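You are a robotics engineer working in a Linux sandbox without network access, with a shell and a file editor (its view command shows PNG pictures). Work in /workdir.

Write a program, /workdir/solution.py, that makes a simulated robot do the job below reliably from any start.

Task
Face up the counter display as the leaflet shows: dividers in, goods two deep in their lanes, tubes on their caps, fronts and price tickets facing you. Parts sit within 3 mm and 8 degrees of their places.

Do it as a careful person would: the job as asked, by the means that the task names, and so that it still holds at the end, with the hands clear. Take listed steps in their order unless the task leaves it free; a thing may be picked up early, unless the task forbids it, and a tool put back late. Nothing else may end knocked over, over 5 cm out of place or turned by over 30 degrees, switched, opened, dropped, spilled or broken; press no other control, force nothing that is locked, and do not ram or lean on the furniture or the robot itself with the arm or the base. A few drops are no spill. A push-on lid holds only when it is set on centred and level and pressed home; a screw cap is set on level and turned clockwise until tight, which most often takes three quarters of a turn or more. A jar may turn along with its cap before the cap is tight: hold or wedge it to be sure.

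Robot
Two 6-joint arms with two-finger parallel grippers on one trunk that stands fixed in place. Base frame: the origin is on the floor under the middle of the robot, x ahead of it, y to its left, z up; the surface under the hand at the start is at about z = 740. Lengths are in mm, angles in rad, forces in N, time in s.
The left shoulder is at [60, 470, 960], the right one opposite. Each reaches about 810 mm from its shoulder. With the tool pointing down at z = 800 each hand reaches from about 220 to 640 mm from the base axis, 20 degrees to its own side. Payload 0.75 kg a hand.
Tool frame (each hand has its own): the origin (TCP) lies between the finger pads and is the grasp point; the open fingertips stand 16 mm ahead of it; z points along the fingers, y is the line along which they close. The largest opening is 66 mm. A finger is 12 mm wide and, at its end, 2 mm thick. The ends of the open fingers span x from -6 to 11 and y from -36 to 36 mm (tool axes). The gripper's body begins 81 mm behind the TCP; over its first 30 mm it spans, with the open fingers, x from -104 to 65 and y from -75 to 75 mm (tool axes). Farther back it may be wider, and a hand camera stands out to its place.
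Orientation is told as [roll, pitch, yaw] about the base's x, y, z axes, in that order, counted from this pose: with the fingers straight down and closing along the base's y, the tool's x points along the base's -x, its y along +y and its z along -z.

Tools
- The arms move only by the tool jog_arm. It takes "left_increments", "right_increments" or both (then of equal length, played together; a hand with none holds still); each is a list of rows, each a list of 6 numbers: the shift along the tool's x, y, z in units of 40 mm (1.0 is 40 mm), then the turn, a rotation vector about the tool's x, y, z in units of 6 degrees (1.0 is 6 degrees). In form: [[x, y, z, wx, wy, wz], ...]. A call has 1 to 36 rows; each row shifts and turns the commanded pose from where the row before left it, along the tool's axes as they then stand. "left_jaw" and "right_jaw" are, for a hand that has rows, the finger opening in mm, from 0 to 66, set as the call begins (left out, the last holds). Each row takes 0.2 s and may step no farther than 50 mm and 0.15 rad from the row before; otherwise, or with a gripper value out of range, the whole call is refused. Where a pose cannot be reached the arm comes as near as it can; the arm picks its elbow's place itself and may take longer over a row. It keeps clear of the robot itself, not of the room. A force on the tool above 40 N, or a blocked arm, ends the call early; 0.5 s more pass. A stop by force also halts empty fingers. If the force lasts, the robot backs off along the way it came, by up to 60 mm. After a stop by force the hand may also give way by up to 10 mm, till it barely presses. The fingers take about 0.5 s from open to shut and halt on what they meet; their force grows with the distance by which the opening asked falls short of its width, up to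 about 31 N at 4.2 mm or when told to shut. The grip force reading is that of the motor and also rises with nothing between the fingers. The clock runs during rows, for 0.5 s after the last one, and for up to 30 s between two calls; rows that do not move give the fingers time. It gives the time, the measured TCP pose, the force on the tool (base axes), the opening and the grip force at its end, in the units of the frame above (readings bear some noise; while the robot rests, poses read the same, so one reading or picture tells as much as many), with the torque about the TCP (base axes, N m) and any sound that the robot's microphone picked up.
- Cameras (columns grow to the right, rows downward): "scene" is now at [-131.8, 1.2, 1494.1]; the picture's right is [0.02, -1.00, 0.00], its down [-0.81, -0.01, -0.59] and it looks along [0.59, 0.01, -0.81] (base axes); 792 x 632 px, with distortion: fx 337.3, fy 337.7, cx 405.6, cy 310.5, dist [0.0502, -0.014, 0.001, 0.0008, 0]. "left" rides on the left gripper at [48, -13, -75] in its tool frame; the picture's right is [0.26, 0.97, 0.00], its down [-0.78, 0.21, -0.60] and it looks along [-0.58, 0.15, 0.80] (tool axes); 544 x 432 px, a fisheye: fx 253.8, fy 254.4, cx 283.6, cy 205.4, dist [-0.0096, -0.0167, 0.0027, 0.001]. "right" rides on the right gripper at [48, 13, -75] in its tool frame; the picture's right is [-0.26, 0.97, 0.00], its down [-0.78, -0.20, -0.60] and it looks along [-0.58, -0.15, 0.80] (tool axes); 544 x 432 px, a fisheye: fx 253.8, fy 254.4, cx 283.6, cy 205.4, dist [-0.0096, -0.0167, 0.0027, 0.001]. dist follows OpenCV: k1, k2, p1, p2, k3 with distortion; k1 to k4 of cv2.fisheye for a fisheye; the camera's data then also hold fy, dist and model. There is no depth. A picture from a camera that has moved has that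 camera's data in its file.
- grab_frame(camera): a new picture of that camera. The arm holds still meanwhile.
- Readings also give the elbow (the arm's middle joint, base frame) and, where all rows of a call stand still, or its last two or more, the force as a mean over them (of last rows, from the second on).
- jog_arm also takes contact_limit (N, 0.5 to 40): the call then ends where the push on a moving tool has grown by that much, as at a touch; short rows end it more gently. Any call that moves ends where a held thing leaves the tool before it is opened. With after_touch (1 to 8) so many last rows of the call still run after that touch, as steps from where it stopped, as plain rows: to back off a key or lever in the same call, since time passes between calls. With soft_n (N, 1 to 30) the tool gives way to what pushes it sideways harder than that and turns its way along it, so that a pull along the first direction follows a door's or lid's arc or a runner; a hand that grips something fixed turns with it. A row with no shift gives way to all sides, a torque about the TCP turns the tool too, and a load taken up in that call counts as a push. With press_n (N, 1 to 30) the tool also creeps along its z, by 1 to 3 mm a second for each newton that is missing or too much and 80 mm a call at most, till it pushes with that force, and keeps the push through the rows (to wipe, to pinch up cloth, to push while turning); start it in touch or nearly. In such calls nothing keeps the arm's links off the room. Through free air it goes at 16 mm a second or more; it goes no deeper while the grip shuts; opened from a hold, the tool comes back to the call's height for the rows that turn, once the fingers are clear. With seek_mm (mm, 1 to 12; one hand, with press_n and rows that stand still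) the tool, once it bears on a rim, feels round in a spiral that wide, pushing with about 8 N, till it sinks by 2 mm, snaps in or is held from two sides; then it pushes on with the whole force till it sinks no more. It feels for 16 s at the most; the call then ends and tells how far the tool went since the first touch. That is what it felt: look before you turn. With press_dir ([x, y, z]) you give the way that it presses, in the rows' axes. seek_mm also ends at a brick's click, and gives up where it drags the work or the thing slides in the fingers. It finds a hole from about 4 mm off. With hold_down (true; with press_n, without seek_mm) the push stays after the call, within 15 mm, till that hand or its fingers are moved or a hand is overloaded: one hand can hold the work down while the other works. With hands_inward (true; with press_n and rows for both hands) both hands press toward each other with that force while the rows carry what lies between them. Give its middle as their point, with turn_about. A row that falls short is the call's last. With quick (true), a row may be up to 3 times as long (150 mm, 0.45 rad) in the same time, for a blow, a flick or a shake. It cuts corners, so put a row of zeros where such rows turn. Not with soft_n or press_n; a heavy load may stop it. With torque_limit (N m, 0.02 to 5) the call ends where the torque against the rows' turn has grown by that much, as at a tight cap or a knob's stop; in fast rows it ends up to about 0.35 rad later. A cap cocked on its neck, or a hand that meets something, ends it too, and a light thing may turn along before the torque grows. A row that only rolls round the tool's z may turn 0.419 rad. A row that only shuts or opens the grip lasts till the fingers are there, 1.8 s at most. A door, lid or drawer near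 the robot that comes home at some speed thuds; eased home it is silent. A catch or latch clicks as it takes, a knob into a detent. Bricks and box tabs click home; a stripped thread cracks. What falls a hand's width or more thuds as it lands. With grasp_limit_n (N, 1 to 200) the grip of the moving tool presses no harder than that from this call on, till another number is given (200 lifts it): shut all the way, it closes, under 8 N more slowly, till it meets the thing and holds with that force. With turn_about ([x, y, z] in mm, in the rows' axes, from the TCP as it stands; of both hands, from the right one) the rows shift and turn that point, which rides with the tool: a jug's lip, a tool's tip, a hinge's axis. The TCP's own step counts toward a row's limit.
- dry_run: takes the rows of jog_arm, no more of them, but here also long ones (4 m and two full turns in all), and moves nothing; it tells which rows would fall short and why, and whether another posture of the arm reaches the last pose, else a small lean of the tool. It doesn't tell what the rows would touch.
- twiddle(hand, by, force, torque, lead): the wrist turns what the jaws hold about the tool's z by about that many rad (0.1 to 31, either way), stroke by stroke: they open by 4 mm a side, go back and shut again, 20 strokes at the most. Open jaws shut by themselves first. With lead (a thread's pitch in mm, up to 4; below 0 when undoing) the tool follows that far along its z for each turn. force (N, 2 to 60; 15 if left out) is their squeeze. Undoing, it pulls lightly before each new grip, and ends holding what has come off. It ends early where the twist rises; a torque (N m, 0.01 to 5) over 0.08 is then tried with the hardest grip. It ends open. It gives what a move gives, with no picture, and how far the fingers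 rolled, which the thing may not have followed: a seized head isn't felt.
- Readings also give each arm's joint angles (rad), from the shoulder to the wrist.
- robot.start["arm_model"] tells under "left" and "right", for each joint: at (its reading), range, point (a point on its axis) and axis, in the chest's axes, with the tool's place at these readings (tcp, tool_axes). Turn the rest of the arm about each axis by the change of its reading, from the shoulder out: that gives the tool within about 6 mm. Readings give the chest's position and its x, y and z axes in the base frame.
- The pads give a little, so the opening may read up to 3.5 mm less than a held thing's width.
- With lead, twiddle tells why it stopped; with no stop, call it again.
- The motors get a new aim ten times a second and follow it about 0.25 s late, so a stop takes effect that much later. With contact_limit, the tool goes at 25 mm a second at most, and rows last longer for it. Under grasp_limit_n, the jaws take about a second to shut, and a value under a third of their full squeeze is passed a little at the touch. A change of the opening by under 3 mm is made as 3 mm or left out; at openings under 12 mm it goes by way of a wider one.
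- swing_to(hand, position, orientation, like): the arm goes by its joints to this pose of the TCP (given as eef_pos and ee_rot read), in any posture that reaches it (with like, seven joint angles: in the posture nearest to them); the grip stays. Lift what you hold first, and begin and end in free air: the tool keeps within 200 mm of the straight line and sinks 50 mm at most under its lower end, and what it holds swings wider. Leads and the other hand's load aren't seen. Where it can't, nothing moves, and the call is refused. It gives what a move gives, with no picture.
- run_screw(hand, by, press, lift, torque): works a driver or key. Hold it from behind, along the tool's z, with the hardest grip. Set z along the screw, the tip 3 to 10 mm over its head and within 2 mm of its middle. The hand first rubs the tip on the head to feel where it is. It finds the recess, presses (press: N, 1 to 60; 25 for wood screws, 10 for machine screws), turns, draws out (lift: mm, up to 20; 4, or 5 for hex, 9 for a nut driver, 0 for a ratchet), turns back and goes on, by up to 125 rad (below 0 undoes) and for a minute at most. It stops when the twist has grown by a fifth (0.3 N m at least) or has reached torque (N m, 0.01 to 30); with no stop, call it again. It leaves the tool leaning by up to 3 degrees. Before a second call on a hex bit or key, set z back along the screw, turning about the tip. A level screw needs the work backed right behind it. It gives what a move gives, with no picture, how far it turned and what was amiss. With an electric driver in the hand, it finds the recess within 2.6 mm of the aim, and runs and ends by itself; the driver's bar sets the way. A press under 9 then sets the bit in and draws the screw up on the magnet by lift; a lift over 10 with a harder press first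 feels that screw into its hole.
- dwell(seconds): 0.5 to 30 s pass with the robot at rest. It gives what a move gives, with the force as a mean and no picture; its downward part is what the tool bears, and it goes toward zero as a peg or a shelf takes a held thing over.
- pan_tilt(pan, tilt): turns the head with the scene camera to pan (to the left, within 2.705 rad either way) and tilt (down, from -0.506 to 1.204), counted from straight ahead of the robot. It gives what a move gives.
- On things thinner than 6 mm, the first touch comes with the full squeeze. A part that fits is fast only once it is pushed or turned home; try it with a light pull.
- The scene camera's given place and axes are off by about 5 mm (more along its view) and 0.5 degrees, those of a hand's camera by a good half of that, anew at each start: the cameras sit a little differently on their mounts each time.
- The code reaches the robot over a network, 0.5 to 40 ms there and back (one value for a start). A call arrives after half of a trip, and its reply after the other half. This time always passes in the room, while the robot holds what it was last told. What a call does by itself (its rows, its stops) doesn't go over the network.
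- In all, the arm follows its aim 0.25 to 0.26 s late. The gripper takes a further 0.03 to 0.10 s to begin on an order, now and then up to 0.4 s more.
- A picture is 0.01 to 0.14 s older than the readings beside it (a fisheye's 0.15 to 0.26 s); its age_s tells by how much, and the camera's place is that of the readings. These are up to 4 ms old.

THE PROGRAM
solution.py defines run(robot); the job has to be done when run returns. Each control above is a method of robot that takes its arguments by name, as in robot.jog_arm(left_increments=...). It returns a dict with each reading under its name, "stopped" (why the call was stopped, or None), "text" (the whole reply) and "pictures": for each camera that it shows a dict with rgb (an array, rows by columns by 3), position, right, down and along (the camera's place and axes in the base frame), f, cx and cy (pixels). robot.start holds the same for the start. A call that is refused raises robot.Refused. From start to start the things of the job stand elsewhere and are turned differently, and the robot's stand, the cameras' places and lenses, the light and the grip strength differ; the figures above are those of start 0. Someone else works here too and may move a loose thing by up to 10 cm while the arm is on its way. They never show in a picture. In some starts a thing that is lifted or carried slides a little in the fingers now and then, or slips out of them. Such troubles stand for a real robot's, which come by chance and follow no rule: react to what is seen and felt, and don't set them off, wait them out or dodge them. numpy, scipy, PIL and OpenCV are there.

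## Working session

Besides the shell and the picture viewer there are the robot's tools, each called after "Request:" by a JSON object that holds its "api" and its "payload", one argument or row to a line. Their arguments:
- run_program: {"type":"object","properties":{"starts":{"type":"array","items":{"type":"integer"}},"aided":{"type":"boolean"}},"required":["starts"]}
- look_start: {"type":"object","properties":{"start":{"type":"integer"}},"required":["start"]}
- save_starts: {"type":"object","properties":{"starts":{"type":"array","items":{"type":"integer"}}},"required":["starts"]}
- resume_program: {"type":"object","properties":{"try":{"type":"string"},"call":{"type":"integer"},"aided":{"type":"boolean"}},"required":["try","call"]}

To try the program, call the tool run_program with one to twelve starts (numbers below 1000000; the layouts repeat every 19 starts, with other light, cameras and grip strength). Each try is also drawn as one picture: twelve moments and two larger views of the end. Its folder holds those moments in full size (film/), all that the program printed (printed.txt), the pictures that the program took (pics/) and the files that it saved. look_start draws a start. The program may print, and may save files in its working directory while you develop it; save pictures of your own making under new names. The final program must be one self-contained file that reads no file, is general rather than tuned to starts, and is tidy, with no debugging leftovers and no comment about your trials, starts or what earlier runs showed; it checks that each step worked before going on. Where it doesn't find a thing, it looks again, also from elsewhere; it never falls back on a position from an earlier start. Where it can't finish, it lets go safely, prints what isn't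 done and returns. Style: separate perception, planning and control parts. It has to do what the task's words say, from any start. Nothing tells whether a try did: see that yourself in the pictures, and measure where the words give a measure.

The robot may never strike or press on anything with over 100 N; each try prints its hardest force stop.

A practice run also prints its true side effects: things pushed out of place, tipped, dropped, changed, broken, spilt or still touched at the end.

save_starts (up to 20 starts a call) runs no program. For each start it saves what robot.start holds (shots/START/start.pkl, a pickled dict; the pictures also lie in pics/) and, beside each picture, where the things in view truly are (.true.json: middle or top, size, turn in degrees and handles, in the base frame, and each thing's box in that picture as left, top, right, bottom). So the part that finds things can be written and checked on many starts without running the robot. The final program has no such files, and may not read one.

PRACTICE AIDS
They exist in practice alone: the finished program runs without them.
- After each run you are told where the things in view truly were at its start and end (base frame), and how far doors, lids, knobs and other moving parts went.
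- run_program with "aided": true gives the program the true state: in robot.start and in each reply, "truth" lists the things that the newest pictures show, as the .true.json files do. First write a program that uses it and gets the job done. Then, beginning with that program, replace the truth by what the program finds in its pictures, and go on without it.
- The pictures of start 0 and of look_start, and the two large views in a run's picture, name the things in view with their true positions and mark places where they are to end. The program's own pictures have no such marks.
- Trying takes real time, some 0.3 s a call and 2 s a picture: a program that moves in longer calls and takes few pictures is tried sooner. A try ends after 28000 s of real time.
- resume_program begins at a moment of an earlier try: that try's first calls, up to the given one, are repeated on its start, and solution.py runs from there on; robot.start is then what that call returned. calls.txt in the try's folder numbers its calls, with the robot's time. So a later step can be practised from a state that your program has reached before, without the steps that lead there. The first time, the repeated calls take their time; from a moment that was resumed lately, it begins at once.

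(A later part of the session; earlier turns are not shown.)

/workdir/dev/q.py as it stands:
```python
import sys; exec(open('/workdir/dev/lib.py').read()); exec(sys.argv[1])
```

```bash
cd /workdir && awk '/CHECK step 3/{f=1} f' runs/018_start2/spy.txt | cut -c1-200
```

```text
  CHECK step 3 False
    front of lane 1 believed 0.3 1.4 -0.0 1/0 true 0.6 2.0 0.0 1/0
    front of lane 2 believed -0.5 -0.3 -0.0 -0/0 true 0.6 0.0 0.0 0/0
    front of lane 3 believed -0.5 0.0 -0.0 1/0 true -0.4 0.0 0.0 0/0
    front of lane 4 believed 0.8 0.1 -0.1 -0/0 true 1.2 0.0 -0.5 0/0
HOP #601 t=1194 orange tube        [555. -40.] -> back of lane 1   ( 194  120    0) l h184 tilt 86 az  90 lift 56 tw 0 lean 0 cost 4.5
  #606 s d 0.0/0.0 [D91]  0.2s
  #607 l d 1.7/0.5 [D79 *ot48] err -1.5 1.3 -0.1 yaw 0.2 tilt 0/0.0 at 195.6 113.2 29.9 1.4s
  #609 l d 1.5/0.1 [D61 *ot57] err -1.3 1.2 -0.1 yaw 0.1 tilt 0/0.0 at 195.8 113.1 29.9 1.7s
  holds: gap 6.0 (width 6.0) grip 21.9
  #616 l d 1.3/0.2 [D75] err -0.5 2.0 -0.7 yaw 0.4 tilt 1/0.7 at 194.3 173.8 87.3 in hand 1.8 0.0 0.2|0.1 0.0 0.3 0.8s
  #618 l d 0.4/0.1 [D78 ot48] err -1.5 1.2 -1.4 yaw -0.0 tilt 0/0.3 at 192.4 120.6 40.6 in hand 1.8 0.0 0.2|0.1 0.0 0.3 1.2s
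  touch: pressure 0.3 -> 3.3 in 1, height -1.0 off 0.5 0.8
  #626 l d 0.4/0.1 [D76 ot46] err -0.1 2.2 0.2 yaw 0.2 tilt 0/0.2 at 195.0 119.7 34.2 in hand 2.8 0.0 0.2|0.1 0.0 0.3 1.8s
  touch: pressure -0.9 -> 3.2 in 1, height 0.1 off 0.1 -0.1
  #630 l d 0.4/0.1 [D75 *ot56] err -0.1 1.4 0.0 yaw -0.9 tilt 0/0.0 at 194.1 119.3 30.0 1.6s
  #632 l d 0.2/0.0 [D86 *ot66] err 0.0 1.4 0.0 yaw -0.8 tilt 0/0.0 at 194.2 119.3 30.0 1.4s
  PLACED believed 0.5 -0.7 0.0 -1/0 true 0.7 -2.0 0.0 0/0
  #635 l d 0.6/0.3 [D79]  1.4s
  #637 l d 2.8/0.3 [D82 wt33]  1.9s
  CHECK step 3 True
    front of lane 1 believed 0.7 1.4 -0.0 1/0 true 0.6 2.0 0.0 1/0
    front of lane 2 believed -0.3 -0.2 -0.1 -1/0 true 0.6 0.0 0.0 0/0
    front of lane 3 believed -0.2 -0.2 -0.0 0/0 true -0.4 0.0 0.0 0/0
    front of lane 4 believed 0.7 0.1 -0.1 -0/0 true 1.2 0.0 -0.5 0/0
HOP #637 t=1277 blue price ticket  [ 360. -111.] -> slot 2           (  82   40    0) r h 56 tilt  0 az  90 lift 30 tw 0 lean 18 cost 26.6
  #642 s d 0.0/0.0 [D92]  0.2s
  #643 r d 0.2/0.0 [D83 *bpt86] err -1.8 -0.7 -0.5 yaw 0.3 tilt 0/5.0 at -4.1 42.3 3.6 1.9s
  #645 r d 0.9/0.2 [D93 *bpt78] err -1.8 -3.6 -0.5 yaw 0.1 tilt 0/4.3 at -3.8 39.4 3.6 1.4s
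  #650 r d 0.5/0.1 [D84 *bpt77] err -0.8 -2.7 -11.3 yaw 0.5 tilt 4/12.8 at -1.2 33.6 76.4 in hand -7.0 -0.9 10.9|-3.0 10.3 -0.5 [bpt JUMP 10] 1.6s
  holds: gap 4.0 (width 5.0) grip 22.0
  #653 r d 0.5/0.1 [D71 *bpt55 wt18] err 6.2 8.1 -15.5 yaw 1.9 tilt 21/19.2 at 69.4 42.6 100.9 in hand -8.8 -2.0 17.5|-1.5 0.3 -2.9 [bpt JUMP 10] 3.9s
  #655 r d 0.7/0.1 [D79 *bpt68] err 5.8 2.9 -21.1 yaw 2.5 tilt 17/11.7 at 80.0 37.2 39.4 in hand -8.4 -2.5 20.7|-5.1 1.9 -2.7 2.0s
  #664 r d 0.6/0.1 [D75 *bpt66] err 6.8 3.2 -20.3 yaw 2.0 tilt 19/13.8 at 82.9 41.7 34.4 in hand -8.3 -2.5 20.6|-5.1 1.8 -2.6 0.9s
  #673 r d 0.1/0.0 [D75 *bpt65] err 6.6 3.8 -20.2 yaw 1.9 tilt 19/13.5 at 82.5 41.3 33.5 in hand -8.3 -2.5 20.5|-5.1 1.7 -2.6 0.8s
  #676 r d 0.1/0.0 [D72 *bpt52] err 7.2 3.7 -19.5 yaw 1.8 tilt 20/15.1 at 82.9 39.6 25.4 in hand -8.2 -2.5 20.3|-5.1 1.7 -2.5 0.9s
  #679 r d 0.3/0.1 [D85 *bpt47] err 32.3 0.9 48.1 yaw 3.5 tilt 90/10.4 at 71.8 31.3 24.5 [bpt JUMP 13] 3.7s
  #681 r d 0.2/0.1 [D86 *bpt50] err 31.4 1.5 49.4 yaw 4.6 tilt 90/9.8 at 71.3 32.5 25.8 [bpt JUMP 14] 2.7s
  #683 r d 0.5/0.1 [D87 *bpt44] err 40.2 10.8 44.2 yaw -0.0 tilt 90/2.3 at 83.1 39.7 20.2 1.2s
  #685 r d 0.3/0.0 [D81 *bpt47] err 39.8 10.8 44.6 yaw -0.1 tilt 90/1.8 at 82.8 39.7 20.6 1.0s
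  #687 r d 0.4/0.1 [D78 *bpt44 wt6] err 39.8 10.7 44.6 yaw -0.1 tilt 90/1.9 at 82.8 39.6 20.6 2.0s
  PLACED believed 1.3 -0.4 2.6 -0/2 true -37.5 -11.0 -42.0 0/90
HOP #687 t=1376 white price ticket [359. -26.] -> slot 3           (  82  -40    0) r h 56 tilt  0 az  90 lift 30 tw 0 lean 18 cost 19.1
  #690 s d 0.0/0.0 [D84]  0.2s
  #691 r d 0.8/0.1 [D84 *wpt84] err 4.0 0.6 -0.5 yaw 0.2 tilt 0/9.2 at 8.1 128.6 3.8 1.3s
  TROUBLE #692 the white price ticket has moved
Trying anew, for the white price ticket has moved.
HOP #692 t=1391 white price ticket [368. -25.] -> slot 3           (  82  -40    0) r h 56 tilt  0 az  90 lift 30 tw 0 lean 18 cost 19.2
  #694 s d 0.0/0.0 [D89]  0.3s
  #695 r d 0.9/0.1 [D78 *wpt98] err 1.6 -0.2 -0.0 yaw 0.2 tilt 0/3.8 at 3.3 127.7 4.0 3.3s
  #697 r d 0.6/0.1 [D87 *wpt88] err 1.6 -0.2 -0.0 yaw -0.0 tilt 0/3.6 at 3.2 127.8 4.0 0.8s
  #703 r d 0.4/0.0 [D78 *wpt66] err -0.1 -0.7 -13.3 yaw 0.8 tilt 2/5.1 at -1.4 127.8 73.8 in hand 1.4 -2.3 12.2|-1.1 -3.2 -0.7 [wpt JUMP 14] 2.1s
  holds: gap 4.0 (width 5.0) grip 22.4
  #706 r d 0.3/0.0 [D88 bpt35 *wpt48] err 2.6 0.7 -12.9 yaw -0.3 tilt 17/18.1 at 67.6 -42.2 105.4 in hand 1.4 -2.2 12.3|-1.0 -3.1 -0.7 1.8s
  #708 r d 0.4/0.1 [D88 bpt1 *wpt45] err 3.1 0.7 -12.6 yaw -0.3 tilt 17/18.0 at 81.1 -40.4 43.7 in hand 1.5 -2.2 12.3|-1.1 -3.1 -0.6 1.7s
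  #713 r d 0.3/0.1 [D87 bpt2 *wpt74] err 3.0 -0.1 -12.7 yaw -0.8 tilt 17/17.8 at 81.9 -39.2 33.5 in hand 1.5 -2.2 12.1|-1.1 -3.1 -0.6 1.5s
  #716 r d 1.1/0.2 [D92 bpt9 *wpt60] err 2.0 -0.5 -13.2 yaw -0.3 tilt 17/18.0 at 82.0 -41.6 24.0 in hand 1.6 -2.2 11.9|-1.1 -3.1 -0.5 1.4s
  #719 r d 1.5/0.3 [D83 bpt29 *wpt52] err -0.4 0.9 0.0 yaw -0.2 tilt 0/0.1 at 81.5 -39.1 18.0 2.1s
  #721 r d 0.5/0.1 [D77 bpt29 *wpt74] err -0.5 1.0 0.1 yaw -0.2 tilt 0/0.4 at 81.2 -39.0 18.1 1.5s
  #723 r d 0.5/0.1 [D76 bpt28 *wpt81 wt45] err -0.6 1.0 0.1 yaw -0.1 tilt 0/0.5 at 81.1 -39.0 18.1 1.3s
  PLACED believed -0.4 1.0 0.1 -0/1 true 0.5 0.0 0.0 0/0
HOP #723 t=1454 green price ticket [ 361. -196.] -> slot 4           (  82 -120    0) r h 53 tilt 36 az  90 lift 30 tw 0 lean 12 cost 12.6
  #726 s d 0.0/0.0 [D89]  0.2s
  #727 r d 0.3/0.1 [D77 bpt0 *gpt96 wt47] err 0.8 -0.7 -0.2 yaw 0.0 tilt 0/1.9 at 1.6 -42.7 3.8 1.2s
  #729 r d 0.3/0.0 [D82 bpt38 *gpt97] err 1.0 -0.7 -0.2 yaw -0.0 tilt 0/2.4 at 2.0 -42.7 3.8 0.6s
  #734 r d 0.4/0.1 [D81 bpt31 *gpt77 nt48] err 1.7 -0.4 -1.5 yaw 0.3 tilt 2/5.4 at 4.0 -74.3 75.6 in hand -0.1 -0.3 2.2|-2.2 -1.7 -1.9 2.7s
  holds: gap 4.0 (width 5.0) grip 22.5
  #737 r d 0.4/0.1 [D90 *gpt85] err 1.8 0.0 -1.3 yaw 0.2 tilt 9/12.2 at 75.3 -151.9 99.3 in hand -0.1 -0.3 2.3|-2.3 -1.6 -2.0 1.6s
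  #739 r d 0.7/0.1 [D91 *gpt76] err 1.0 0.2 -1.2 yaw 0.2 tilt 9/12.1 at 81.4 -119.7 43.3 in hand -0.1 -0.3 2.3|-2.3 -1.6 -2.1 0.7s
  #742 r d 0.2/0.0 [D87 *gpt74] err 1.3 0.2 -1.0 yaw 0.0 tilt 9/12.1 at 82.7 -119.9 33.6 in hand -0.2 -0.3 2.4|-2.3 -1.6 -2.1 0.5s
  #745 r d 0.2/0.0 [D87 *gpt66 wt47] err 2.0 0.8 -1.3 yaw -0.4 tilt 7/12.0 at 83.3 -118.1 29.2 in hand -0.2 -0.3 2.6|-2.4 -1.7 -2.1 0.6s
  #750 r d 0.3/0.0 [D89 *gpt75 wt50] err 1.3 1.0 -1.6 yaw -0.0 tilt 9/12.4 at 82.8 -119.0 33.0 in hand -0.3 -0.4 2.7|-2.4 -1.7 -2.1 0.4s
  #753 r d 0.2/0.0 [D88 *gpt67] err 1.6 0.6 -1.5 yaw -0.4 tilt 8/12.4 at 83.1 -119.3 29.1 in hand -0.3 -0.4 2.9|-2.4 -1.7 -2.1 0.6s
  #758 r d 0.0/0.0 [D89 *gpt76] err 2.4 1.3 -2.0 yaw 0.1 tilt 9/12.6 at 83.0 -119.9 32.6 in hand -0.4 -0.4 3.1|-2.4 -1.8 -2.1 0.5s
  #761 r d 0.1/0.0 [D87 *gpt70 wt50] err 2.1 1.6 -2.1 yaw -0.2 tilt 9/12.8 at 84.8 -119.3 28.5 in hand -0.4 -0.4 3.3|-2.4 -1.9 -2.1 0.5s
  #765 r d 0.3/0.1 [D87 *gpt77] err 2.2 1.2 -2.5 yaw 0.2 tilt 9/12.5 at 82.8 -119.9 32.1 in hand -0.5 -0.5 3.4|-2.4 -2.0 -2.1 0.4s
  #768 r d 0.4/0.1 [D86 *gpt70 wt47] err 1.8 0.7 -2.3 yaw -0.3 tilt 8/12.3 at 83.2 -119.3 28.3 in hand -0.5 -0.5 3.5|-2.4 -2.0 -2.1 0.5s
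  #772 r d 0.4/0.1 [D81 bpt31 *gpt84] err 1.9 1.2 -2.6 yaw 0.1 tilt 2/5.4 at 5.1 -72.7 71.6 in hand -0.5 -0.5 3.6|-2.4 -2.1 -2.1 1.4s
  #774 r d 0.4/0.1 [D84 bpt38 *gpt76 gsb43] err 0.4 3.6 -12.2 yaw -2.7 tilt 27/8.1 at 2.1 -51.6 26.0 in hand -6.8 -2.2 6.2|-5.4 -9.5 -2.1 [gpt JUMP 9] 1.7s
  #782 r d 0.3/0.1 [D84 bpt39 *gpt68] err 0.1 4.2 -11.4 yaw -4.1 tilt 23/2.0 at 2.7 -42.4 18.6 in hand -7.0 -2.2 6.3|-5.5 -9.7 -2.0 1.0s
  #785 r d 0.4/0.1 [D87 *gpt56] err 0.3 5.5 -11.8 yaw -3.2 tilt 21/1.6 at 3.0 -43.4 4.2 in hand -7.0 -2.2 6.3|-5.5 -9.7 -2.0 0.9s
  #788 r d 0.6/0.2 [D82 bpt41 *gpt70] err 0.1 2.1 -5.8 yaw -2.5 tilt 11/2.8 at 1.3 -42.8 4.2 0.7s
  #790 r d 0.2/0.0 [D82 bpt41 *gpt67] err 0.2 2.4 -5.8 yaw -2.4 tilt 11/2.7 at 1.3 -42.5 4.2 1.2s
  TROUBLE #790 the green price ticket does not go in
Trying anew, for the green price ticket does not go in.
HOP #790 t=1554 orange price ticket [ 360. -281.] -> slot 1           (  81  120    0) r h 56 tilt  0 az  90 lift 30 tw 0 lean 18 cost 12.7
  #792 s d 0.0/0.0 [D89]  0.2s
  #793 r d 0.2/0.1 [D80 *opt91] err -0.3 1.1 -0.2 yaw -0.3 tilt 0/0.1 at -0.4 -127.9 3.8 0.3s
  #795 r d 1.0/0.2 [D88 *opt85] err -0.3 1.0 -0.2 yaw -0.3 tilt 0/0.0 at -0.3 -128.0 3.8 0.3s
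  #799 r d 1.0/0.2 [D77 *opt85] err 0.8 -0.5 0.2 yaw -0.1 tilt 0/0.3 at -0.2 -128.7 86.2 in hand -0.8 0.0 -0.4|-0.0 -0.2 -0.0 0.3s
  holds: gap 4.0 (width 5.0) grip 21.9
  #802 r d 0.4/0.1 [D82 *opt76] err 0.4 -0.6 -0.2 yaw 0.2 tilt 18/18.0 at 64.4 120.4 104.1 in hand -0.8 -0.0 -0.3|0.0 -0.2 0.0 1.2s
  #804 r d 0.6/0.1 [D72 *opt57] err 0.7 0.1 0.1 yaw -0.0 tilt 18/18.2 at 81.8 119.1 42.4 in hand -0.8 -0.0 -0.3|0.1 -0.2 0.1 1.5s
  #806 r d 1.0/0.2 [D84 *opt54] err -0.4 -1.0 -0.8 yaw -0.2 tilt 18/17.9 at 81.5 120.1 34.5 in hand -0.8 -0.0 -0.3|0.1 -0.2 0.1 0.9s
  #809 r d 1.0/0.2 [D71 *opt49] err 0.9 -0.7 -0.1 yaw 0.2 tilt 18/18.4 at 83.1 121.5 35.2 in hand -0.9 -0.0 -0.3|0.1 -0.2 0.1 1.6s
  #812 r d 0.9/0.2 [D83 *opt52] err -0.4 -1.5 -1.1 yaw -0.2 tilt 18/18.0 at 82.6 119.4 24.2 in hand -0.9 -0.0 -0.3|0.1 -0.2 0.1 1.2s
  #815 r d 0.9/0.2 [D71 *opt69 bpt21] err 0.5 -0.4 -1.0 yaw 0.4 tilt 0/0.5 at 82.4 120.7 17.0 1.9s
  #817 r d 0.3/0.0 [D79 *opt97 bpt15] err 0.6 -0.5 -1.1 yaw 0.4 tilt 0/0.5 at 82.4 120.6 16.9 2.0s
  #819 r d 0.2/0.0 [D81 *opt100 bpt48] err 0.6 -0.6 -1.1 yaw 0.3 tilt 0/0.4 at 82.4 120.6 16.9 1.2s
  PLACED believed 0.9 0.6 -1.1 0/0 true 0.5 1.0 0.0 0/0
HOP #819 t=1604 green price ticket [ 362. -196.] -> slot 4           (  81 -120   -0) r h 53 tilt 36 az  90 lift 30 tw 0 lean 12 cost 6.6
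  #824 s d 0.0/0.0 [D90]  0.2s
  #825 r d 0.3/0.0 [D80 bpt47 *gpt94 nt31 wt48] err 0.8 2.3 -5.8 yaw -1.9 tilt 11/3.0 at 2.2 -42.6 4.2 1.3s
  #827 r d 0.2/0.1 [D79 *gpt84] err 1.0 2.4 -5.8 yaw -1.7 tilt 11/2.9 at 2.3 -42.5 4.2 0.9s
  #832 r d 0.5/0.1 [D81 *gpt92] err 1.3 3.6 -5.8 yaw -2.0 tilt 11/6.0 at 1.9 -72.1 75.3 in hand -1.5 -1.6 1.4|-3.7 0.1 -0.2 1.7s
  holds: gap 4.0 (width 5.0) grip 22.1
  #835 r d 0.4/0.1 [D89 *gpt90] err 1.6 2.5 -6.2 yaw 0.2 tilt 15/12.1 at 75.0 -148.4 98.4 in hand -1.5 -1.6 1.5|-3.8 0.0 -0.2 0.7s
  #837 r d 0.3/0.0 [D90 *gpt86] err 1.4 2.5 -5.8 yaw 0.1 tilt 15/11.9 at 80.7 -119.5 42.7 in hand -1.5 -1.6 1.5|-3.8 -0.1 -0.2 1.0s
  #841 r d 0.4/0.1 [D88 *gpt77] err 0.8 2.7 -6.4 yaw 0.4 tilt 15/12.3 at 82.2 -119.4 33.2 in hand -1.4 -1.6 1.5|-3.8 -0.1 -0.2 0.5s
  #844 r d 0.4/0.1 [D89 *gpt70 wt48] err 1.6 1.9 -6.3 yaw -1.2 tilt 12/12.4 at 84.2 -120.9 29.3 in hand -1.4 -1.6 1.5|-3.8 -0.0 -0.2 0.7s
  #848 r d 0.1/0.0 [D87 *gpt77] err 1.5 2.4 -5.6 yaw -0.7 tilt 13/12.7 at 83.2 -119.6 33.0 in hand -1.5 -1.6 1.4|-3.8 0.0 -0.2 0.5s
  #851 r d 0.3/0.0 [D88 *gpt65] err 1.8 1.2 -5.6 yaw -1.4 tilt 11/12.2 at 82.3 -120.7 27.9 in hand -1.5 -1.7 1.4|-3.8 0.1 -0.3 0.4s
  #854 r d 0.1/0.0 [D89 *gpt81] err 1.1 1.7 -6.4 yaw -0.8 tilt 11/12.7 at 82.7 -120.4 32.2 in hand -1.4 -1.7 1.4|-3.8 0.0 -0.4 0.4s
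  #857 r d 0.3/0.0 [D88 *gpt69] err 2.0 1.7 -6.0 yaw -2.1 tilt 10/12.4 at 83.6 -120.3 27.6 in hand -1.4 -1.7 1.4|-3.8 0.0 -0.4 0.4s
  #860 r d 0.2/0.1 [D83 *gpt78] err 0.2 9.5 -17.5 yaw 1.3 tilt 10/7.2 at 78.9 -110.3 6.8 [gpt JUMP 16] 1.0s
  #862 r d 0.8/0.1 [D86 *gpt81] err 5.9 9.2 -17.0 yaw 0.6 tilt 10/8.1 at 90.9 -112.8 7.3 [gpt JUMP 17] 1.1s
  #864 r d 0.1/0.2 [D76 *gpt57] err 5.3 10.2 -15.1 yaw 0.1 tilt 12/10.1 at 90.0 -113.3 9.3 [gpt JUMP 17] 1.2s
  #866 r d 0.2/0.2 [D77 *gpt86] err 5.2 10.1 -15.1 yaw -0.0 tilt 12/10.1 at 89.7 -113.5 9.4 0.7s
  #868 r d 0.4/0.1 [D72 *gpt72] err 5.2 10.0 -14.9 yaw -0.1 tilt 12/10.2 at 89.6 -113.6 9.5 0.9s
  PLACED believed 8.1 6.4 -8.5 -0/10 true 3.5 1.0 6.0 0/12
  #871 r d 0.7/0.4 [D89 gpt14]  1.6s
  #873 r d 0.8/0.3 [D83 bpt20 wt36]  2.6s
  CHECK step 4 False
    groove 1 believed 0.9 -2.0 -0.5 -0/3 true 0.0 1.0 -0.5 0/0
    groove 2 believed -0.1 -1.9 -0.6 0/2 true 0.0 0.0 -0.5 0/0
    groove 3 believed -0.5 2.2 -0.8 -0/3 true -1.0 0.0 -0.5 0/0
    back of lane 1 believed 0.1 -2.0 0.1 -1/0 true 0.7 -2.0 0.0 0/0
    back of lane 2 believed -0.7 1.3 -0.0 0/0 true -0.3 1.0 0.0 0/0
    back of lane 3 believed 1.0 -1.2 -0.1 0/0 true 0.7 -1.0 0.0 0/0
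    back of lane 4 believed 1.2 -0.2 -0.3 -0/0 true 1.3 0.0 -0.5 0/0
    front of lane 1 believed 0.4 1.3 0.1 2/0 true 0.6 2.0 0.0 1/0
    front of lane 2 believed -0.6 0.5 -0.0 0/0 true 0.6 0.0 0.0 0/0
    front of lane 3 believed -0.2 0.5 0.0 3/0 true -0.4 0.0 0.0 0/0
    front of lane 4 believed 0.8 0.0 -0.1 -0/0 true 1.2 0.0 -0.5 0/0
    slot 1 believed 1.0 0.6 -1.1 0/0 true 0.5 1.0 0.0 0/0
    slot 3 believed -2.6 -0.1 -0.6 0/3 true 0.5 0.0 0.0 0/0
  #875 r d 1.3/0.2 [D70]  [bpt JUMP 6] 2.7s
  #877 r d 1.4/0.3 [D63 wt41]  1.7s
  #879 r d 0.5/0.1 [D53]  1.3s
  #881 r d 0.7/0.1 [D87 wt30]  [gpt JUMP 6] 3.0s
  #883 r d 0.3/0.0 [D87 bpt4]  1.5s
  #885 r d 0.6/0.1 [D87 bpt20 gpt37]  2.3s
  CHECK step 4 False
    groove 1 believed 0.9 -2.0 -0.5 -0/3 true 0.0 1.0 -0.5 0/0
    groove 2 believed 0.0 -1.9 -0.6 0/2 true 0.0 0.0 -0.5 0/0
    groove 3 believed -0.5 2.2 -0.8 -0/3 true -1.0 0.0 -0.5 0/0
    back of lane 1 believed 0.1 -1.9 0.1 -1/0 true 0.7 -2.0 0.0 0/0
    back of lane 2 believed -0.8 1.3 -0.1 -0/0 true -0.3 1.0 0.0 0/0
    back of lane 3 believed 1.0 -1.2 -0.1 0/0 true 0.7 -1.0 0.0 0/0
    back of lane 4 believed 1.3 -0.3 -0.3 -0/0 true 1.3 0.0 -0.5 0/0
    front of lane 1 believed 0.4 1.4 0.1 1/0 true 0.6 2.0 0.0 1/0
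    front of lane 2 believed -0.4 0.4 -0.0 0/0 true 0.6 0.0 0.0 0/0
    front of lane 3 believed -0.1 0.4 0.0 2/0 true -0.4 0.0 0.0 0/0
    front of lane 4 believed 0.7 0.3 -0.1 -0/0 true 1.2 0.0 -0.5 0/0
    slot 1 believed 1.1 0.6 -1.0 0/0 true 0.5 1.0 0.0 0/0
    slot 3 believed -2.6 -0.0 -0.7 0/3 true 0.5 0.0 0.0 0/0
  #887 r d 0.5/0.1 [D91 bpt16]  1.9s
  #889 r d 0.5/0.1 [D72 bpt46 gpt38]  2.2s
  CHECK step 4 False
    groove 1 believed 0.9 -2.0 -0.5 -0/3 true 0.0 1.0 -0.5 0/0
    groove 2 believed 0.0 -1.9 -0.6 0/2 true 0.0 0.0 -0.5 0/0
    groove 3 believed -0.5 2.2 -0.8 -0/3 true -1.0 0.0 -0.5 0/0
    back of lane 1 believed 0.2 -2.0 0.1 -1/0 true 0.7 -2.0 0.0 0/0
    back of lane 2 believed -0.8 1.3 -0.1 -0/0 true -0.3 1.0 0.0 0/0
    back of lane 3 believed 0.9 -1.2 -0.1 0/0 true 0.7 -1.0 0.0 0/0
    back of lane 4 believed 1.2 -0.3 -0.3 -0/0 true 1.3 0.0 -0.5 0/0
    front of lane 1 believed 0.4 1.5 0.1 1/0 true 0.6 2.0 0.0 1/0
    front of lane 2 believed -0.3 0.3 -0.0 0/0 true 0.6 0.0 0.0 0/0
    front of lane 3 believed -0.0 0.4 0.0 2/0 true -0.4 0.0 0.0 0/0
    front of lane 4 believed 0.8 0.4 -0.1 -0/0 true 1.2 0.0 -0.5 0/0
    slot 1 believed 1.2 0.7 -0.9 0/0 true 0.5 1.0 0.0 0/0
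    slot 3 believed -2.6 0.1 -0.7 0/3 true 0.5 0.0 0.0 0/0
Not done: slot 2 has no blue price ticket; slot 4 has no green price ticket.
END calls 890 hops 26 t 1755 real 2069 cpu 355
```

```bash
cd /workdir/dev && python q.py "pics('/workdir/runs/018_start2',[643,645,650,653,655,664,679,695,703],3,1)"
```

```text
(no output)
```

```bash
cd /workdir && cat src/c_vision.py src/d_belief.py
```

```text
# ======================================================================
# Perception: cameras and edge tracking
# ======================================================================

MODEL_ERROR = 0.4
OPPONENT = np.array([[1 / 3, 1 / 3, 1 / 3], [1.0, -1.0, 0.0], [0.6, 0.6, -1.2]], np.float32)


class View:
    """A picture with its lens and the pose of its camera."""

    def __init__(self, picture):
        self.rgb = picture["rgb"].astype(np.float32)
        self.fisheye = picture["model"] == "fisheye"
        self.focal = np.array([picture["f"], picture["fy"]])
        self.middle = np.array([picture["cx"], picture["cy"]])
        self.dist = np.array(picture["dist"], float)
        u, _, vt = np.linalg.svd(np.c_[picture["right"], picture["down"], picture["along"]])
        self.pose = pose(u @ vt, picture["position"])
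        self.gain = np.ones(3)

    def distort(self, xy):
        k, r2 = self.dist, np.sum(xy * xy, -1, keepdims=True)
        if self.fisheye:
            return xy * (1 + r2 * (k[0] + r2 * (k[1] + r2 * (k[2] + r2 * k[3]))))
        r2 = np.minimum(r2, 3.0)
        cross = 2 * xy[..., :1] * xy[..., 1:]
        return (xy * (1 + r2 * (k[0] + r2 * (k[1] + r2 * k[4])))
                + cross * k[[2, 3]] + (r2 + 2 * xy * xy) * k[[3, 2]])

    def pixels(self, points, camera=None):
        camera = self.pose if camera is None else camera
        local = (np.asarray(points, float) - camera[:3, 3]) @ camera[:3, :3]
        if self.fisheye:
            r = np.linalg.norm(local[..., :2], axis=-1, keepdims=True) + 1e-9
            xy = local[..., :2] / r * np.arctan2(r, local[..., 2:])
        else:
            xy = local[..., :2] / np.maximum(local[..., 2:], 1.0)
        return self.distort(xy) * self.focal + self.middle

    def rays(self, pixels):
        seen = (np.asarray(pixels, float) - self.middle) / self.focal
        xy = seen.copy()
        for _ in range(6):
            xy += seen - self.distort(xy)
        if self.fisheye:
            r = np.linalg.norm(xy, axis=-1, keepdims=True) + 1e-9
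            local = np.concatenate([xy / r * np.sin(r), np.cos(r)], -1)
        else:
            local = unit(np.concatenate([xy, np.ones_like(xy[..., :1])], -1))
        return local @ self.pose[:3, :3].T

    def on_level(self, pixels, z):
        rays, eye = self.rays(pixels), self.pose[:3, 3]
        return eye + rays * ((z - eye[2]) / np.minimum(rays[..., 2], -1e-3))[..., None]

    def shows(self, pixels, margin=4):
        size = np.array(self.rgb.shape[1::-1]) - 1
        inside = np.all((pixels > margin) & (pixels < size - margin), -1)
        if self.fisheye:
            inside &= np.linalg.norm(pixels - self.middle, axis=-1) < IMAGE_CIRCLE - margin
        return inside

    def sample(self, pixels):
        """Balanced colours at any array of pixel positions."""
        flat = np.asarray(pixels, np.float32).reshape(len(pixels), -1, 2)
        parts = [cv2.remap(self.rgb, flat[i:i + 30000], None, cv2.INTER_LINEAR, borderMode=cv2.BORDER_REPLICATE)
                 for i in range(0, len(flat), 30000)]
        return np.concatenate(parts).reshape(np.shape(pixels)[:-1] + (3,)) * self.gain.astype(np.float32)

    @cached_property
    def gradients(self):
        smooth = cv2.GaussianBlur(self.rgb, (0, 0), 1.5)
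        return np.dstack([cv2.Sobel(smooth, -1, 1, 0), cv2.Sobel(smooth, -1, 0, 1)]) / 2

    def grid(self, step):
        rows, columns = np.mgrid[step // 2:self.rgb.shape[0]:step, step // 2:self.rgb.shape[1]:step]
        return np.stack([columns, rows], -1).astype(float)


def lit(paint, upward):
    """A paint's colour on faces whose normals point so far upward."""
    return paint * (0.6 + 0.4 * np.clip(upward, -0.5, 1))[..., None]


def render(view, bodies, pixels):
    """Depth, expected colour and body index (-1 for none) at a list of pixels."""
    rays, eye = view.rays(pixels), view.pose[:3, 3]
    depth, colour = np.full(len(rays), np.inf), np.tile(WALL_COLOUR, (len(rays), 1))
    owner = np.full(len(rays), -1)
    for index, body in enumerate(bodies):
        rotation = body.pose[:3, :3]
        found, paint, normal = body.shape.cast((eye - body.pose[:3, 3]) @ rotation, rays @ rotation)
        nearer = found < depth
        depth[nearer], colour[nearer], owner[nearer] = found[nearer], lit(paint[nearer], normal[nearer] @ rotation[2]), index
    return depth, colour, owner


def balance(view, bodies):
    """Set the view's colour gains so that its light surfaces look as the models say."""
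    pixels = view.grid(16).reshape(-1, 2)
    pixels = pixels[view.shows(pixels)]
    _, expected, owner = render(view, bodies, pixels)
    view.gain = np.ones(3)
    seen = view.sample(pixels) + 1
    light = (owner >= 0) & (expected.min(1) > 150) & (seen.min(1) > 50)
    if light.sum() > 8:
        view.gain = np.median(expected[light] / seen[light], 0)


@dataclass
class Edges:
    """Points on a body's visible edges, with the colour step expected across each."""
    body: Body
    points: np.ndarray
    pixels: np.ndarray
    normals: np.ndarray
    steps: np.ndarray
    noise: np.ndarray
    found: np.ndarray = None
    weight: np.ndarray = None


def expected_edges(view, body, bodies, spacing=5.0):
    """Sample the edges of one body that the view should show, but none with another body's edge close beside it."""
    eye = transform(inverse(body.pose), view.pose[:3, 3])
    ends = np.vstack([body.shape.marks] + [s.points[s.outline(eye)] for s in body.shape.solids if s.tracked])
    length = np.linalg.norm(np.diff(view.pixels(transform(body.pose, ends)), axis=1)[:, 0], axis=1)
    count = np.diff(np.floor(np.cumsum(np.r_[0, np.minimum(length, 700)]) / spacing)).astype(int)
    edge = np.repeat(np.arange(len(ends)), count)
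    part = (np.arange(len(edge)) - np.repeat(np.cumsum(count) - count, count) + 0.5) / count[edge]
    run = ends[edge, 1] - ends[edge, 0]
    points = ends[edge, 0] + run * part[:, None]
    pixels = view.pixels(transform(body.pose, points))
    along = unit(view.pixels(transform(body.pose, points + 0.1 * unit(run))) - pixels)
    normals = along[:, ::-1] * [-1, 1]
    index = np.flatnonzero(view.shows(pixels, 6))
    distance = np.linalg.norm(points[index] - eye, axis=1)
    beside = np.clip(3 * view.focal[0] / distance, 2, 7)
    offsets = np.array(np.broadcast_arrays(-1.2, 1.2, -0.05, 0.05, -beside, beside))
    depth, colour, owner = render(view, bodies, (pixels[index] + offsets[..., None] * normals[index]).reshape(-1, 2))
    depth, colour, own = depth.reshape(6, -1), colour.reshape(6, -1, 3) @ OPPONENT.T, owner.reshape(6, -1) == bodies.index(body)
    steps = colour[1] - colour[0]
    crisp = (np.linalg.norm(colour[3] - colour[2], axis=1) > 8) | (edge[index] < len(body.shape.marks))
    rivalled = (np.linalg.norm(colour[4:] - colour[:2], axis=2) > 18) & ~(own[4:] & own[:2])
    good = (crisp & ~rivalled.any(0) & (depth[2:4].max(0) > distance - 0.8) & (depth[:2].min(0) > distance - 25)
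            & (np.linalg.norm(steps, axis=1) > 10))
    index = index[good]
    noise = np.hypot(1.0, MODEL_ERROR * view.focal[0] / distance[good])
    return Edges(body, points[index], pixels[index], normals[index], steps[good], noise)


def edge_response(view, edges, reach):
    """Offsets across the edges, and at each the strength of a colour step of the expected kind."""
    offsets = np.arange(-int(2 * reach) - 3, int(2 * reach) + 4) / 2
    across = edges.pixels[:, None] + offsets[:, None] * edges.normals[:, None]
    along = edges.normals[:, None, ::-1] * [1, -1]
    profile = sum(view.sample(across + t * along) for t in (-2, -1, 0, 1, 2)) @ OPPONENT.T / 5
    step = profile[:, 4:] - profile[:, :-4]
    wanted = np.broadcast_to(edges.steps[:, None], step.shape).copy()
    unsure = np.abs(edges.steps[:, 0]) < 0.5 * np.linalg.norm(edges.steps[:, 1:], axis=1) + 30
    wanted[unsure, :, 0] = np.sign(step[unsure, :, 0]) * np.maximum(np.abs(wanted[unsure, :, 0]), 20)
    return offsets[2:-2], np.maximum(np.sum(step * unit(wanted), -1), 0)


def match_edges(view, edges, reach):
    """Find for each edge point the likeliest colour step within its reach."""
    if not len(edges.points):
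        edges.found, edges.weight = edges.pixels, np.zeros(0)
        return
    offsets, strength = edge_response(view, edges, reach.max())
    inner = strength[:, 1:-1]
    enough = 0.35 * np.linalg.norm(edges.steps, axis=1, keepdims=True) + 6
    peak = (inner >= strength[:, :-2]) & (inner > strength[:, 2:])
    far = np.abs(offsets[1:-1]) / reach[:, None]
    merit = peak * (far <= 1) * np.tanh(inner / enough) * np.exp(-0.5 * far ** 2)
    best, rows = merit.argmax(1) + 1, np.arange(len(merit))
    before, top, after = (strength[rows, best + k] for k in (-1, 0, 1))
    fine = np.clip(0.25 * (after - before) / (2 * top - before - after + 1e-6), -0.25, 0.25)
    edges.found = edges.pixels + (offsets[best] + fine)[:, None] * edges.normals
    edges.weight = (merit.max(1) > 0) * np.clip((top - 4) / enough[:, 0], 0, 1)


def edge_merit(view, pixels, normals, steps):
    """How well edges would lie on real ones, for each of several trial sets of their pixels."""
    at = np.clip(np.rint(pixels), 0, np.array(view.rgb.shape[1::-1]) - 1).astype(int)
    filters = ((normals[:, :, None] * (unit(steps) @ OPPONENT * view.gain)[:, None, :]).reshape(-1, 6)).astype(np.float32)
    strength = np.einsum("snk,nk->sn", view.gradients[at[..., 1], at[..., 0]], filters)
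    size = np.linalg.norm(steps, axis=1)
    return np.clip(strength / (0.4 * size + 10), -0.3, 1) @ np.minimum(size, 60)


def best_shift(view, edge_sets, reach):
    """The shift in the picture that lays the expected edges best on real ones."""
    shifts = np.stack(np.meshgrid(*[np.arange(-reach, reach + 1, 2.0)] * 2), -1).reshape(-1, 2)
    parts = [np.vstack([getattr(e, k) for e in edge_sets]) for k in ("pixels", "normals", "steps")]
    pixels, normals, steps = (part[::1 + len(part) // 300] for part in parts)
    merit = edge_merit(view, pixels + shifts[:, None], normals, steps)
    return shifts[np.argmax(merit * (1 - 0.15 * np.sum(shifts ** 2, 1) / reach ** 2))]


def best_step(view, edges, modes):
    """The mix of some ways to move a body that lays its edges best on real ones, found by ever finer random trials."""
    body, keep, rng = edges.body, slice(None, None, 1 + len(edges.points) // 200), np.random.default_rng(0)
    mixes = rng.uniform(-1, 1, (2500, 6))
    for spread in (0.12, 0.04, 0.0):
        steps = mixes @ modes.T
        poses = pose(Rotation.from_rotvec(steps[:, 3:]).as_matrix() @ body.local[:3, :3], body.local[:3, 3] + steps[:, :3])
        points = transform(body.pose @ inverse(body.local) @ poses, edges.points[keep])
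        best = np.argsort(-edge_merit(view, view.pixels(points), edges.normals[keep], edges.steps[keep]))[:20]
        mixes = rng.normal(mixes[best, None], spread, (20, 30, 6)).reshape(-1, 6)
    return steps[best[0]]


@dataclass
class Fit:
    """What an alignment found: its unknowns, their covariance and how well each body fits."""
    x: np.ndarray
    covariance: np.ndarray
    support: dict
    count: dict


def align(sightings, place, covariance, search=0, doubts=(2.0, 1.0, 0.5, 0.2, 0.0)):
    """Fit unknowns x, of mean zero and the given covariance, so that the models' edges lie on the pictures'.

    sightings: (view, bodies to track, all bodies in that view) for each picture.
    place(x) sets the poses of the views and bodies. Each round looks for edges within so many standard
    deviations as its doubt says. With search, a shift of up to so many pixels is sought first.
    """
    prior, probe = np.linalg.inv(covariance), 1e-3 * np.sqrt(np.diag(covariance))
    x = np.zeros(len(prior))

    def across(values):
        place(values)
        return np.concatenate([np.sum(view.pixels(transform(e.body.pose, e.points)) * e.normals, 1) for view, e in sets])

    for doubt in ((None,) if search else ()) + tuple(doubts):
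        place(x)
        sets = [(view, expected_edges(view, body, bodies)) for view, tracked, bodies in sightings for body in tracked]
        ends = np.cumsum([len(e.points) for _, e in sets])[:-1]
        here = across(x)
        slopes = np.stack([(across(x + p * d) - here) / p for p, d in zip(probe, np.eye(len(x)))], 1)
        noise = np.concatenate([e.noise for _, e in sets])
        if doubt is None:
            reach = np.full(len(noise), 10.0)
            for view, _, _ in sightings:
                own = [e for v, e in sets if v is view]
                shift = best_shift(view, own, search)
                for edges in own:
                    edges.found, edges.weight = edges.pixels + shift, np.ones(len(edges.pixels))
        else:
            reach = 2 * noise + doubt * np.minimum(np.sqrt(np.sum(slopes @ covariance * slopes, 1)), 12)
            for (view, edges), part in zip(sets, np.split(reach, ends)):
                match_edges(view, edges, part)
        weight = np.concatenate([e.weight for _, e in sets])
        error = here - np.concatenate([np.sum(e.found * e.normals, 1) for _, e in sets])
        for width in (0.8, 0.6, 0.45, 0.35, 0.3):
            trust = weight / (1 + (error / (width * reach)) ** 2) ** 2 / (0.6 * reach) ** 2
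            information = slopes.T @ (slopes * trust[:, None]) + prior
            step = -np.linalg.solve(information, slopes.T @ (trust * error) + prior @ x)
            x, error = x + step, error + slopes @ step
    place(x)
    support, count = {}, {}
    for (_, edges), good in zip(sets, np.split(weight * (np.abs(error) < 1.2 * noise), ends)):
        support[edges.body] = support.get(edges.body, 0) + good.sum()
        count[edges.body] = count.get(edges.body, 0) + len(good)
    return Fit(x, np.linalg.inv(information), {b: support[b] / max(count[b], 1) for b in count}, count)


# ======================================================================
# Perception: what is where
# ======================================================================

RESTING = np.array([1, 1, 0.02, 0.0003, 0.0003, 0.015])
LEANING = np.array([1, 1, 0.02, 0.0003, 0.015, 0.015])
FREE = np.array([1, 1, 1, 0.015, 0.015, 0.015])
PINCHED = np.array([1, 0.25, 1, 0.005, 0.015, 0.005])
BARELY_SEEN, FAIRLY_SEEN, WELL_SEEN = 0.28, 0.38, 0.5
MOST_ASKEW = 6 * DEG
PICTURE_NOISE = np.array([0.12, 0.12, 0.12, 0.001, 0.001, 0.001])


def freedom(thing):
    """The ways in which a thing may have moved a little: on its foot, in a slot, or between the fingers."""
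    if thing.carrier is None:
        return np.diag(FREE if thing.place and thing.place.depth else LEANING if thing.kind in TICKETS else RESTING)
    lever = np.cross(np.eye(3), thing.local[:3, 3]).T
    return np.block([[np.eye(3), lever], [np.zeros((3, 3)), np.eye(3)]]) * PINCHED


class Belief:
    """A Kalman filter over all that is uncertain. Each owner keeps its own mean and is nudged from here."""

    def __init__(self):
        self.rows, self.covariance = {}, np.zeros((0, 0))

    def reset(self, owner, spread):
        if owner not in self.rows:
            self.rows[owner] = len(self.covariance) + np.arange(len(spread))
            self.covariance = np.pad(self.covariance, (0, len(spread)))
        self.loosen(owner, spread, np.zeros(len(spread)))

    def loosen(self, owner, spread, keep=None):
        """Add doubt, given as standard deviations or as a matrix whose columns are ways to move."""
        rows = self.rows[owner]
        if keep is not None:
            self.covariance[rows] *= keep[:, None]
            self.covariance[:, rows] *= keep
        modes = np.diag(spread) if spread.ndim == 1 else spread
        self.covariance[np.ix_(rows, rows)] += modes @ modes.T

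    def project(self, slopes):
        """The map from the state to the owners' pose errors, and their covariance as one picture sees them."""
        projection = np.zeros((6 * len(slopes), len(self.covariance)))
        for index, (owner, slope) in enumerate(slopes.items()):
            projection[6 * index:6 * index + 6, self.rows[owner]] = slope
        return projection, projection @ self.covariance @ projection.T + np.diag(np.tile(PICTURE_NOISE ** 2, len(slopes)))

    def absorb(self, projection, before, fit):
        gain = np.linalg.solve(before, projection @ self.covariance).T
        self.covariance -= gain @ (before - fit.covariance) @ gain.T
        self.covariance = (self.covariance + self.covariance.T) / 2
        step = gain @ fit.x
        for owner, rows in self.rows.items():
            owner.nudge(step[rows])


class HandSense:
    """Where a hand and its camera truly are: the motors' readings plus errors learned from pictures.

    The errors are the joints' zeros, their bending under load, a shift and turn of the tool, a shift and
    tilt of the shoulder, and a passing part that is forgotten as the arm moves.
    """
    DOUBT = np.r_[0.012, 0.012, 0.018, 0.04, 0.03, 0.05, 0.001, 0.005, 0.006, 0.006, [1.0] * 3, [0.004] * 3,
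                  [2.5] * 3, [0.002] * 2, 0.0015, 0.0015, 0.002, 0.003, 0.003, 0.003]
    range, learns = 430.0, True

    def __init__(self, hand, belief):
        self.name, self.model, self.belief = hand, Kinematics(hand), belief
        self.errors, self.payload = np.zeros(len(self.DOUBT)), 0.0
        self.motors = self.last_seen = np.zeros(6)
        self.body = Body(hand_shape(WIDE_OPEN), pose())
        self.mount = pose()
        belief.reset(self, self.DOUBT)

    def effects(self, q):
        """How each error shows in the joint angles."""
        tool, slope, none = self.model.tool(q), self.model.jacobian(q), np.zeros((3, 3))
        tilts = np.vstack([np.cross(np.eye(3)[:2], tool[:3, 3] - self.model.shoulder).T, np.eye(3)[:, :2]])
        twists = np.c_[np.block([[tool[:3, :3], none], [none, tool[:3, :3]]]), np.eye(6)[:, :3], tilts]
        weighted = slope.T * [1, 1, 1, 4e4, 4e4, 4e4]
        return np.c_[np.eye(6), np.diag(self.model.torques(q, self.payload))[:, 1:5],
                     np.linalg.solve(weighted @ slope + 30 * np.eye(6), weighted @ twists), np.eye(6)]

    def motors_for(self, q):
        """The readings at which the arm truly has a posture."""
        return q - self.effects(q) @ self.errors

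    def update(self):
        self.q = self.motors
        for _ in range(2):
            self.q = self.motors + self.q - self.motors_for(self.q)
        self.body.local = self.model.tool(self.q)

    def nudge(self, step):
        self.errors += step
        self.update()

    def age(self):
        """Forget the passing errors as far as the arm has moved since its last picture."""
        keep = np.ones(len(self.DOUBT))
        keep[-6:] = 0.97 * np.exp(-np.linalg.norm(self.motors - self.last_seen) / 0.6)
        self.belief.loosen(self, self.DOUBT * np.sqrt(1.00002 - keep ** 2), keep)
        self.last_seen = self.motors
        self.nudge(self.errors * (keep - 1))

    def slope(self):
        return self.model.jacobian(self.q) @ self.effects(self.q)

    def find_mount(self, picture, reading):
        """Place the camera on the hand by the open fingers in its picture."""
        view, fingers = View(picture), Body(hand_shape(WIDE_OPEN), pose())
        view.gain = np.full(3, 190 / np.percentile(view.rgb, 85))
        told = inverse(reading) @ view.pose

        def place(x):
            view.pose = nudged(told, x)
        align([(view, [fingers], [fingers])], place, np.diag(np.repeat([2.0, 0.003], 3) ** 2), 0, (2, 1.5, 1, 0.5, 0.2, 0))
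        self.mount = view.pose


class HeadSense:
    """Where the scene camera truly is. Once it no longer learns, its pictures only tell whether things are still there."""
    name, mount, range, learns = "scene", pose(), np.inf, True

    def __init__(self, view, belief):
        self.body = Body(Shape([block((-1, 1), (-1, 1), (-9, -8), BLACK, False)]), view.pose)
        self.nudge = self.body.nudge
        belief.reset(self, np.repeat([5.0, 0.009], 3))

    def age(self):
        pass

    @staticmethod
    def slope():
        return np.eye(6)


class Scene:
    """The display, the things and the rest of the table as the pictures have shown them."""

    def __init__(self):
        self.belief = Belief()
        self.display = Body(DISPLAY, standing(380, 0, TABLE_Z))
        self.table = Body(TABLE, pose(), self.display)
        self.backdrop = [Body(CARTONS, pose(), self.display)]
        self.things = [Thing(kind.shape, pose(), kind=kind, missing=True) for kind in STOCK]

    def bodies(self, but=()):
        """All that has to be kept clear of."""
        return [body for body in [self.display, self.table] + self.backdrop + self.things if body not in but]

    def present(self, but=()):
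        """All that pictures should show."""
        return self.bodies([*but] + [thing for thing in self.things if thing.missing])

    def where(self, place):
        return self.display.pose @ place.local

    def sits_well(self, thing, tolerance=3.0):
        """Whether a placed thing is within so many mm of its place and square to it. A groove or slot holds it in line."""
        off = inverse(self.where(thing.place)) @ thing.pose
        if max(abs(wrap(yaw_of(off), thing.kind.period)), tilt_of(off)) > MOST_ASKEW:
            return False
        return off[2, 3] < 2.5 if thing.place.depth else np.linalg.norm(off[:2, 3]) < tolerance

    def settle(self, body, at, spread):
        """Believe a body to be at a pose, within so many mm, whatever was believed before."""
        body.local = at
        self.belief.reset(body, spread * (freedom(body) if isinstance(body, Thing) else RESTING * [1, 1, 1, 1, 1, 0.15]))

    def take(self, thing, sense, grasp, twist):
        """Believe a thing to be in a hand: shifted to the fingers' middle and, unless it is round, lying flat on them."""
        thing.hand_over(sense.body)
        local = thing.local @ standing(0, 0, 0, twist)
        pinch = transform(local, grasp.pose[:3, 3])
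        swivel = np.zeros(3) if thing.kind.round else np.cross(local[:3, :3] @ grasp.pose[:3, 1], (0, 1, 0))
        thing.local = nudged(local, np.r_[0, -pinch[1], 0, swivel], pinch)
        thing.place, thing.votes, thing.looks, sense.payload = None, None, 0, thing.kind.mass
        self.belief.reset(thing, 1.5 * freedom(thing))

    def leave(self, thing, sense, at, place):
        """Believe a thing to have left a hand and to rest at a pose."""
        thing.carrier, thing.place, sense.payload = None, place, 0.0
        self.settle(thing, at, 2)

    def fit(self, sense, view, tracked, bodies, search):
        """Align a picture with the models; the scene itself stays as it is."""
        movers = [sense.body] + tracked
        origins = [body.local for body in movers]
        projection, covariance = self.belief.project({sense: sense.slope(), **{body: np.eye(6) for body in tracked}})

        def place(x):
            for body, origin, step in zip(movers, origins, x.reshape(-1, 6)):
                body.local = nudged(origin, step)
            view.pose = sense.body.pose @ sense.mount
        fit = align([(view, tracked, bodies)], place, covariance, search, (1, 0.6, 0.3, 0.15, 0, 0) if search else (2.2, 1, 0.4, 0, 0))
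        place(0 * fit.x)
        return projection, covariance, fit

    def can_track(self, body, view):
        """A held tube is too near the camera; a divider edge-on and low over the deck cannot be told from a groove."""
        if body is self.display or body.kind is not DIVIDER:
            return body.carrier is None or not body.kind.round
        return (abs(transform(inverse(body.pose), view.pose[:3, 3])[1]) > 60 or body.pose[2, 3] < self.table.pose[2, 3] + 10
                or DISPLAY.hull.distance(transform(inverse(self.display.pose), body.pose[:3, 3])) > 30)

    def observe(self, sense, view, others=()):
        """Learn from a picture. Gives for each body that should show clearly how well it does."""
        sense.age()
        view.pose = sense.body.pose @ sense.mount
        bodies = self.present() + [sense.body, *others]
        balance(view, bodies)
        near = [b for b in [self.display] + [thing for thing in self.things if sense.learns or thing.is_loose]
                if b in bodies and np.linalg.norm(b.centre - view.pose[:3, 3]) < sense.range + b.shape.radius]
        tracked = [b for b in near if self.can_track(b, view) and len(expected_edges(view, b, bodies).points) >= 10]
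        for body in tracked:
            if body is not self.display:
                self.belief.loosen(body, 0.15 * freedom(body))
        seen = {}
        while tracked:
            tries = [self.fit(sense, view, tracked, bodies, 0)]
            if overall(tries[0][2]) < 0.6:
                tries.append(self.fit(sense, view, tracked, bodies, 40))
            projection, covariance, fit = max(tries, key=lambda result: overall(result[2]))
            seen.update({b: fit.support[b] for b in tracked if fit.count[b] >= 20})
            if not sense.learns:
                break
            if min(fit.support.values()) >= FAIRLY_SEEN:
                self.belief.absorb(projection, covariance, fit)
                break
            tracked = [b for b in tracked if fit.support[b] >= FAIRLY_SEEN]
        view.pose = sense.body.pose @ sense.mount
        return seen


def overall(fit):
    return sum(fit.support[b] * n for b, n in fit.count.items()) / max(sum(fit.count.values()), 1)
```

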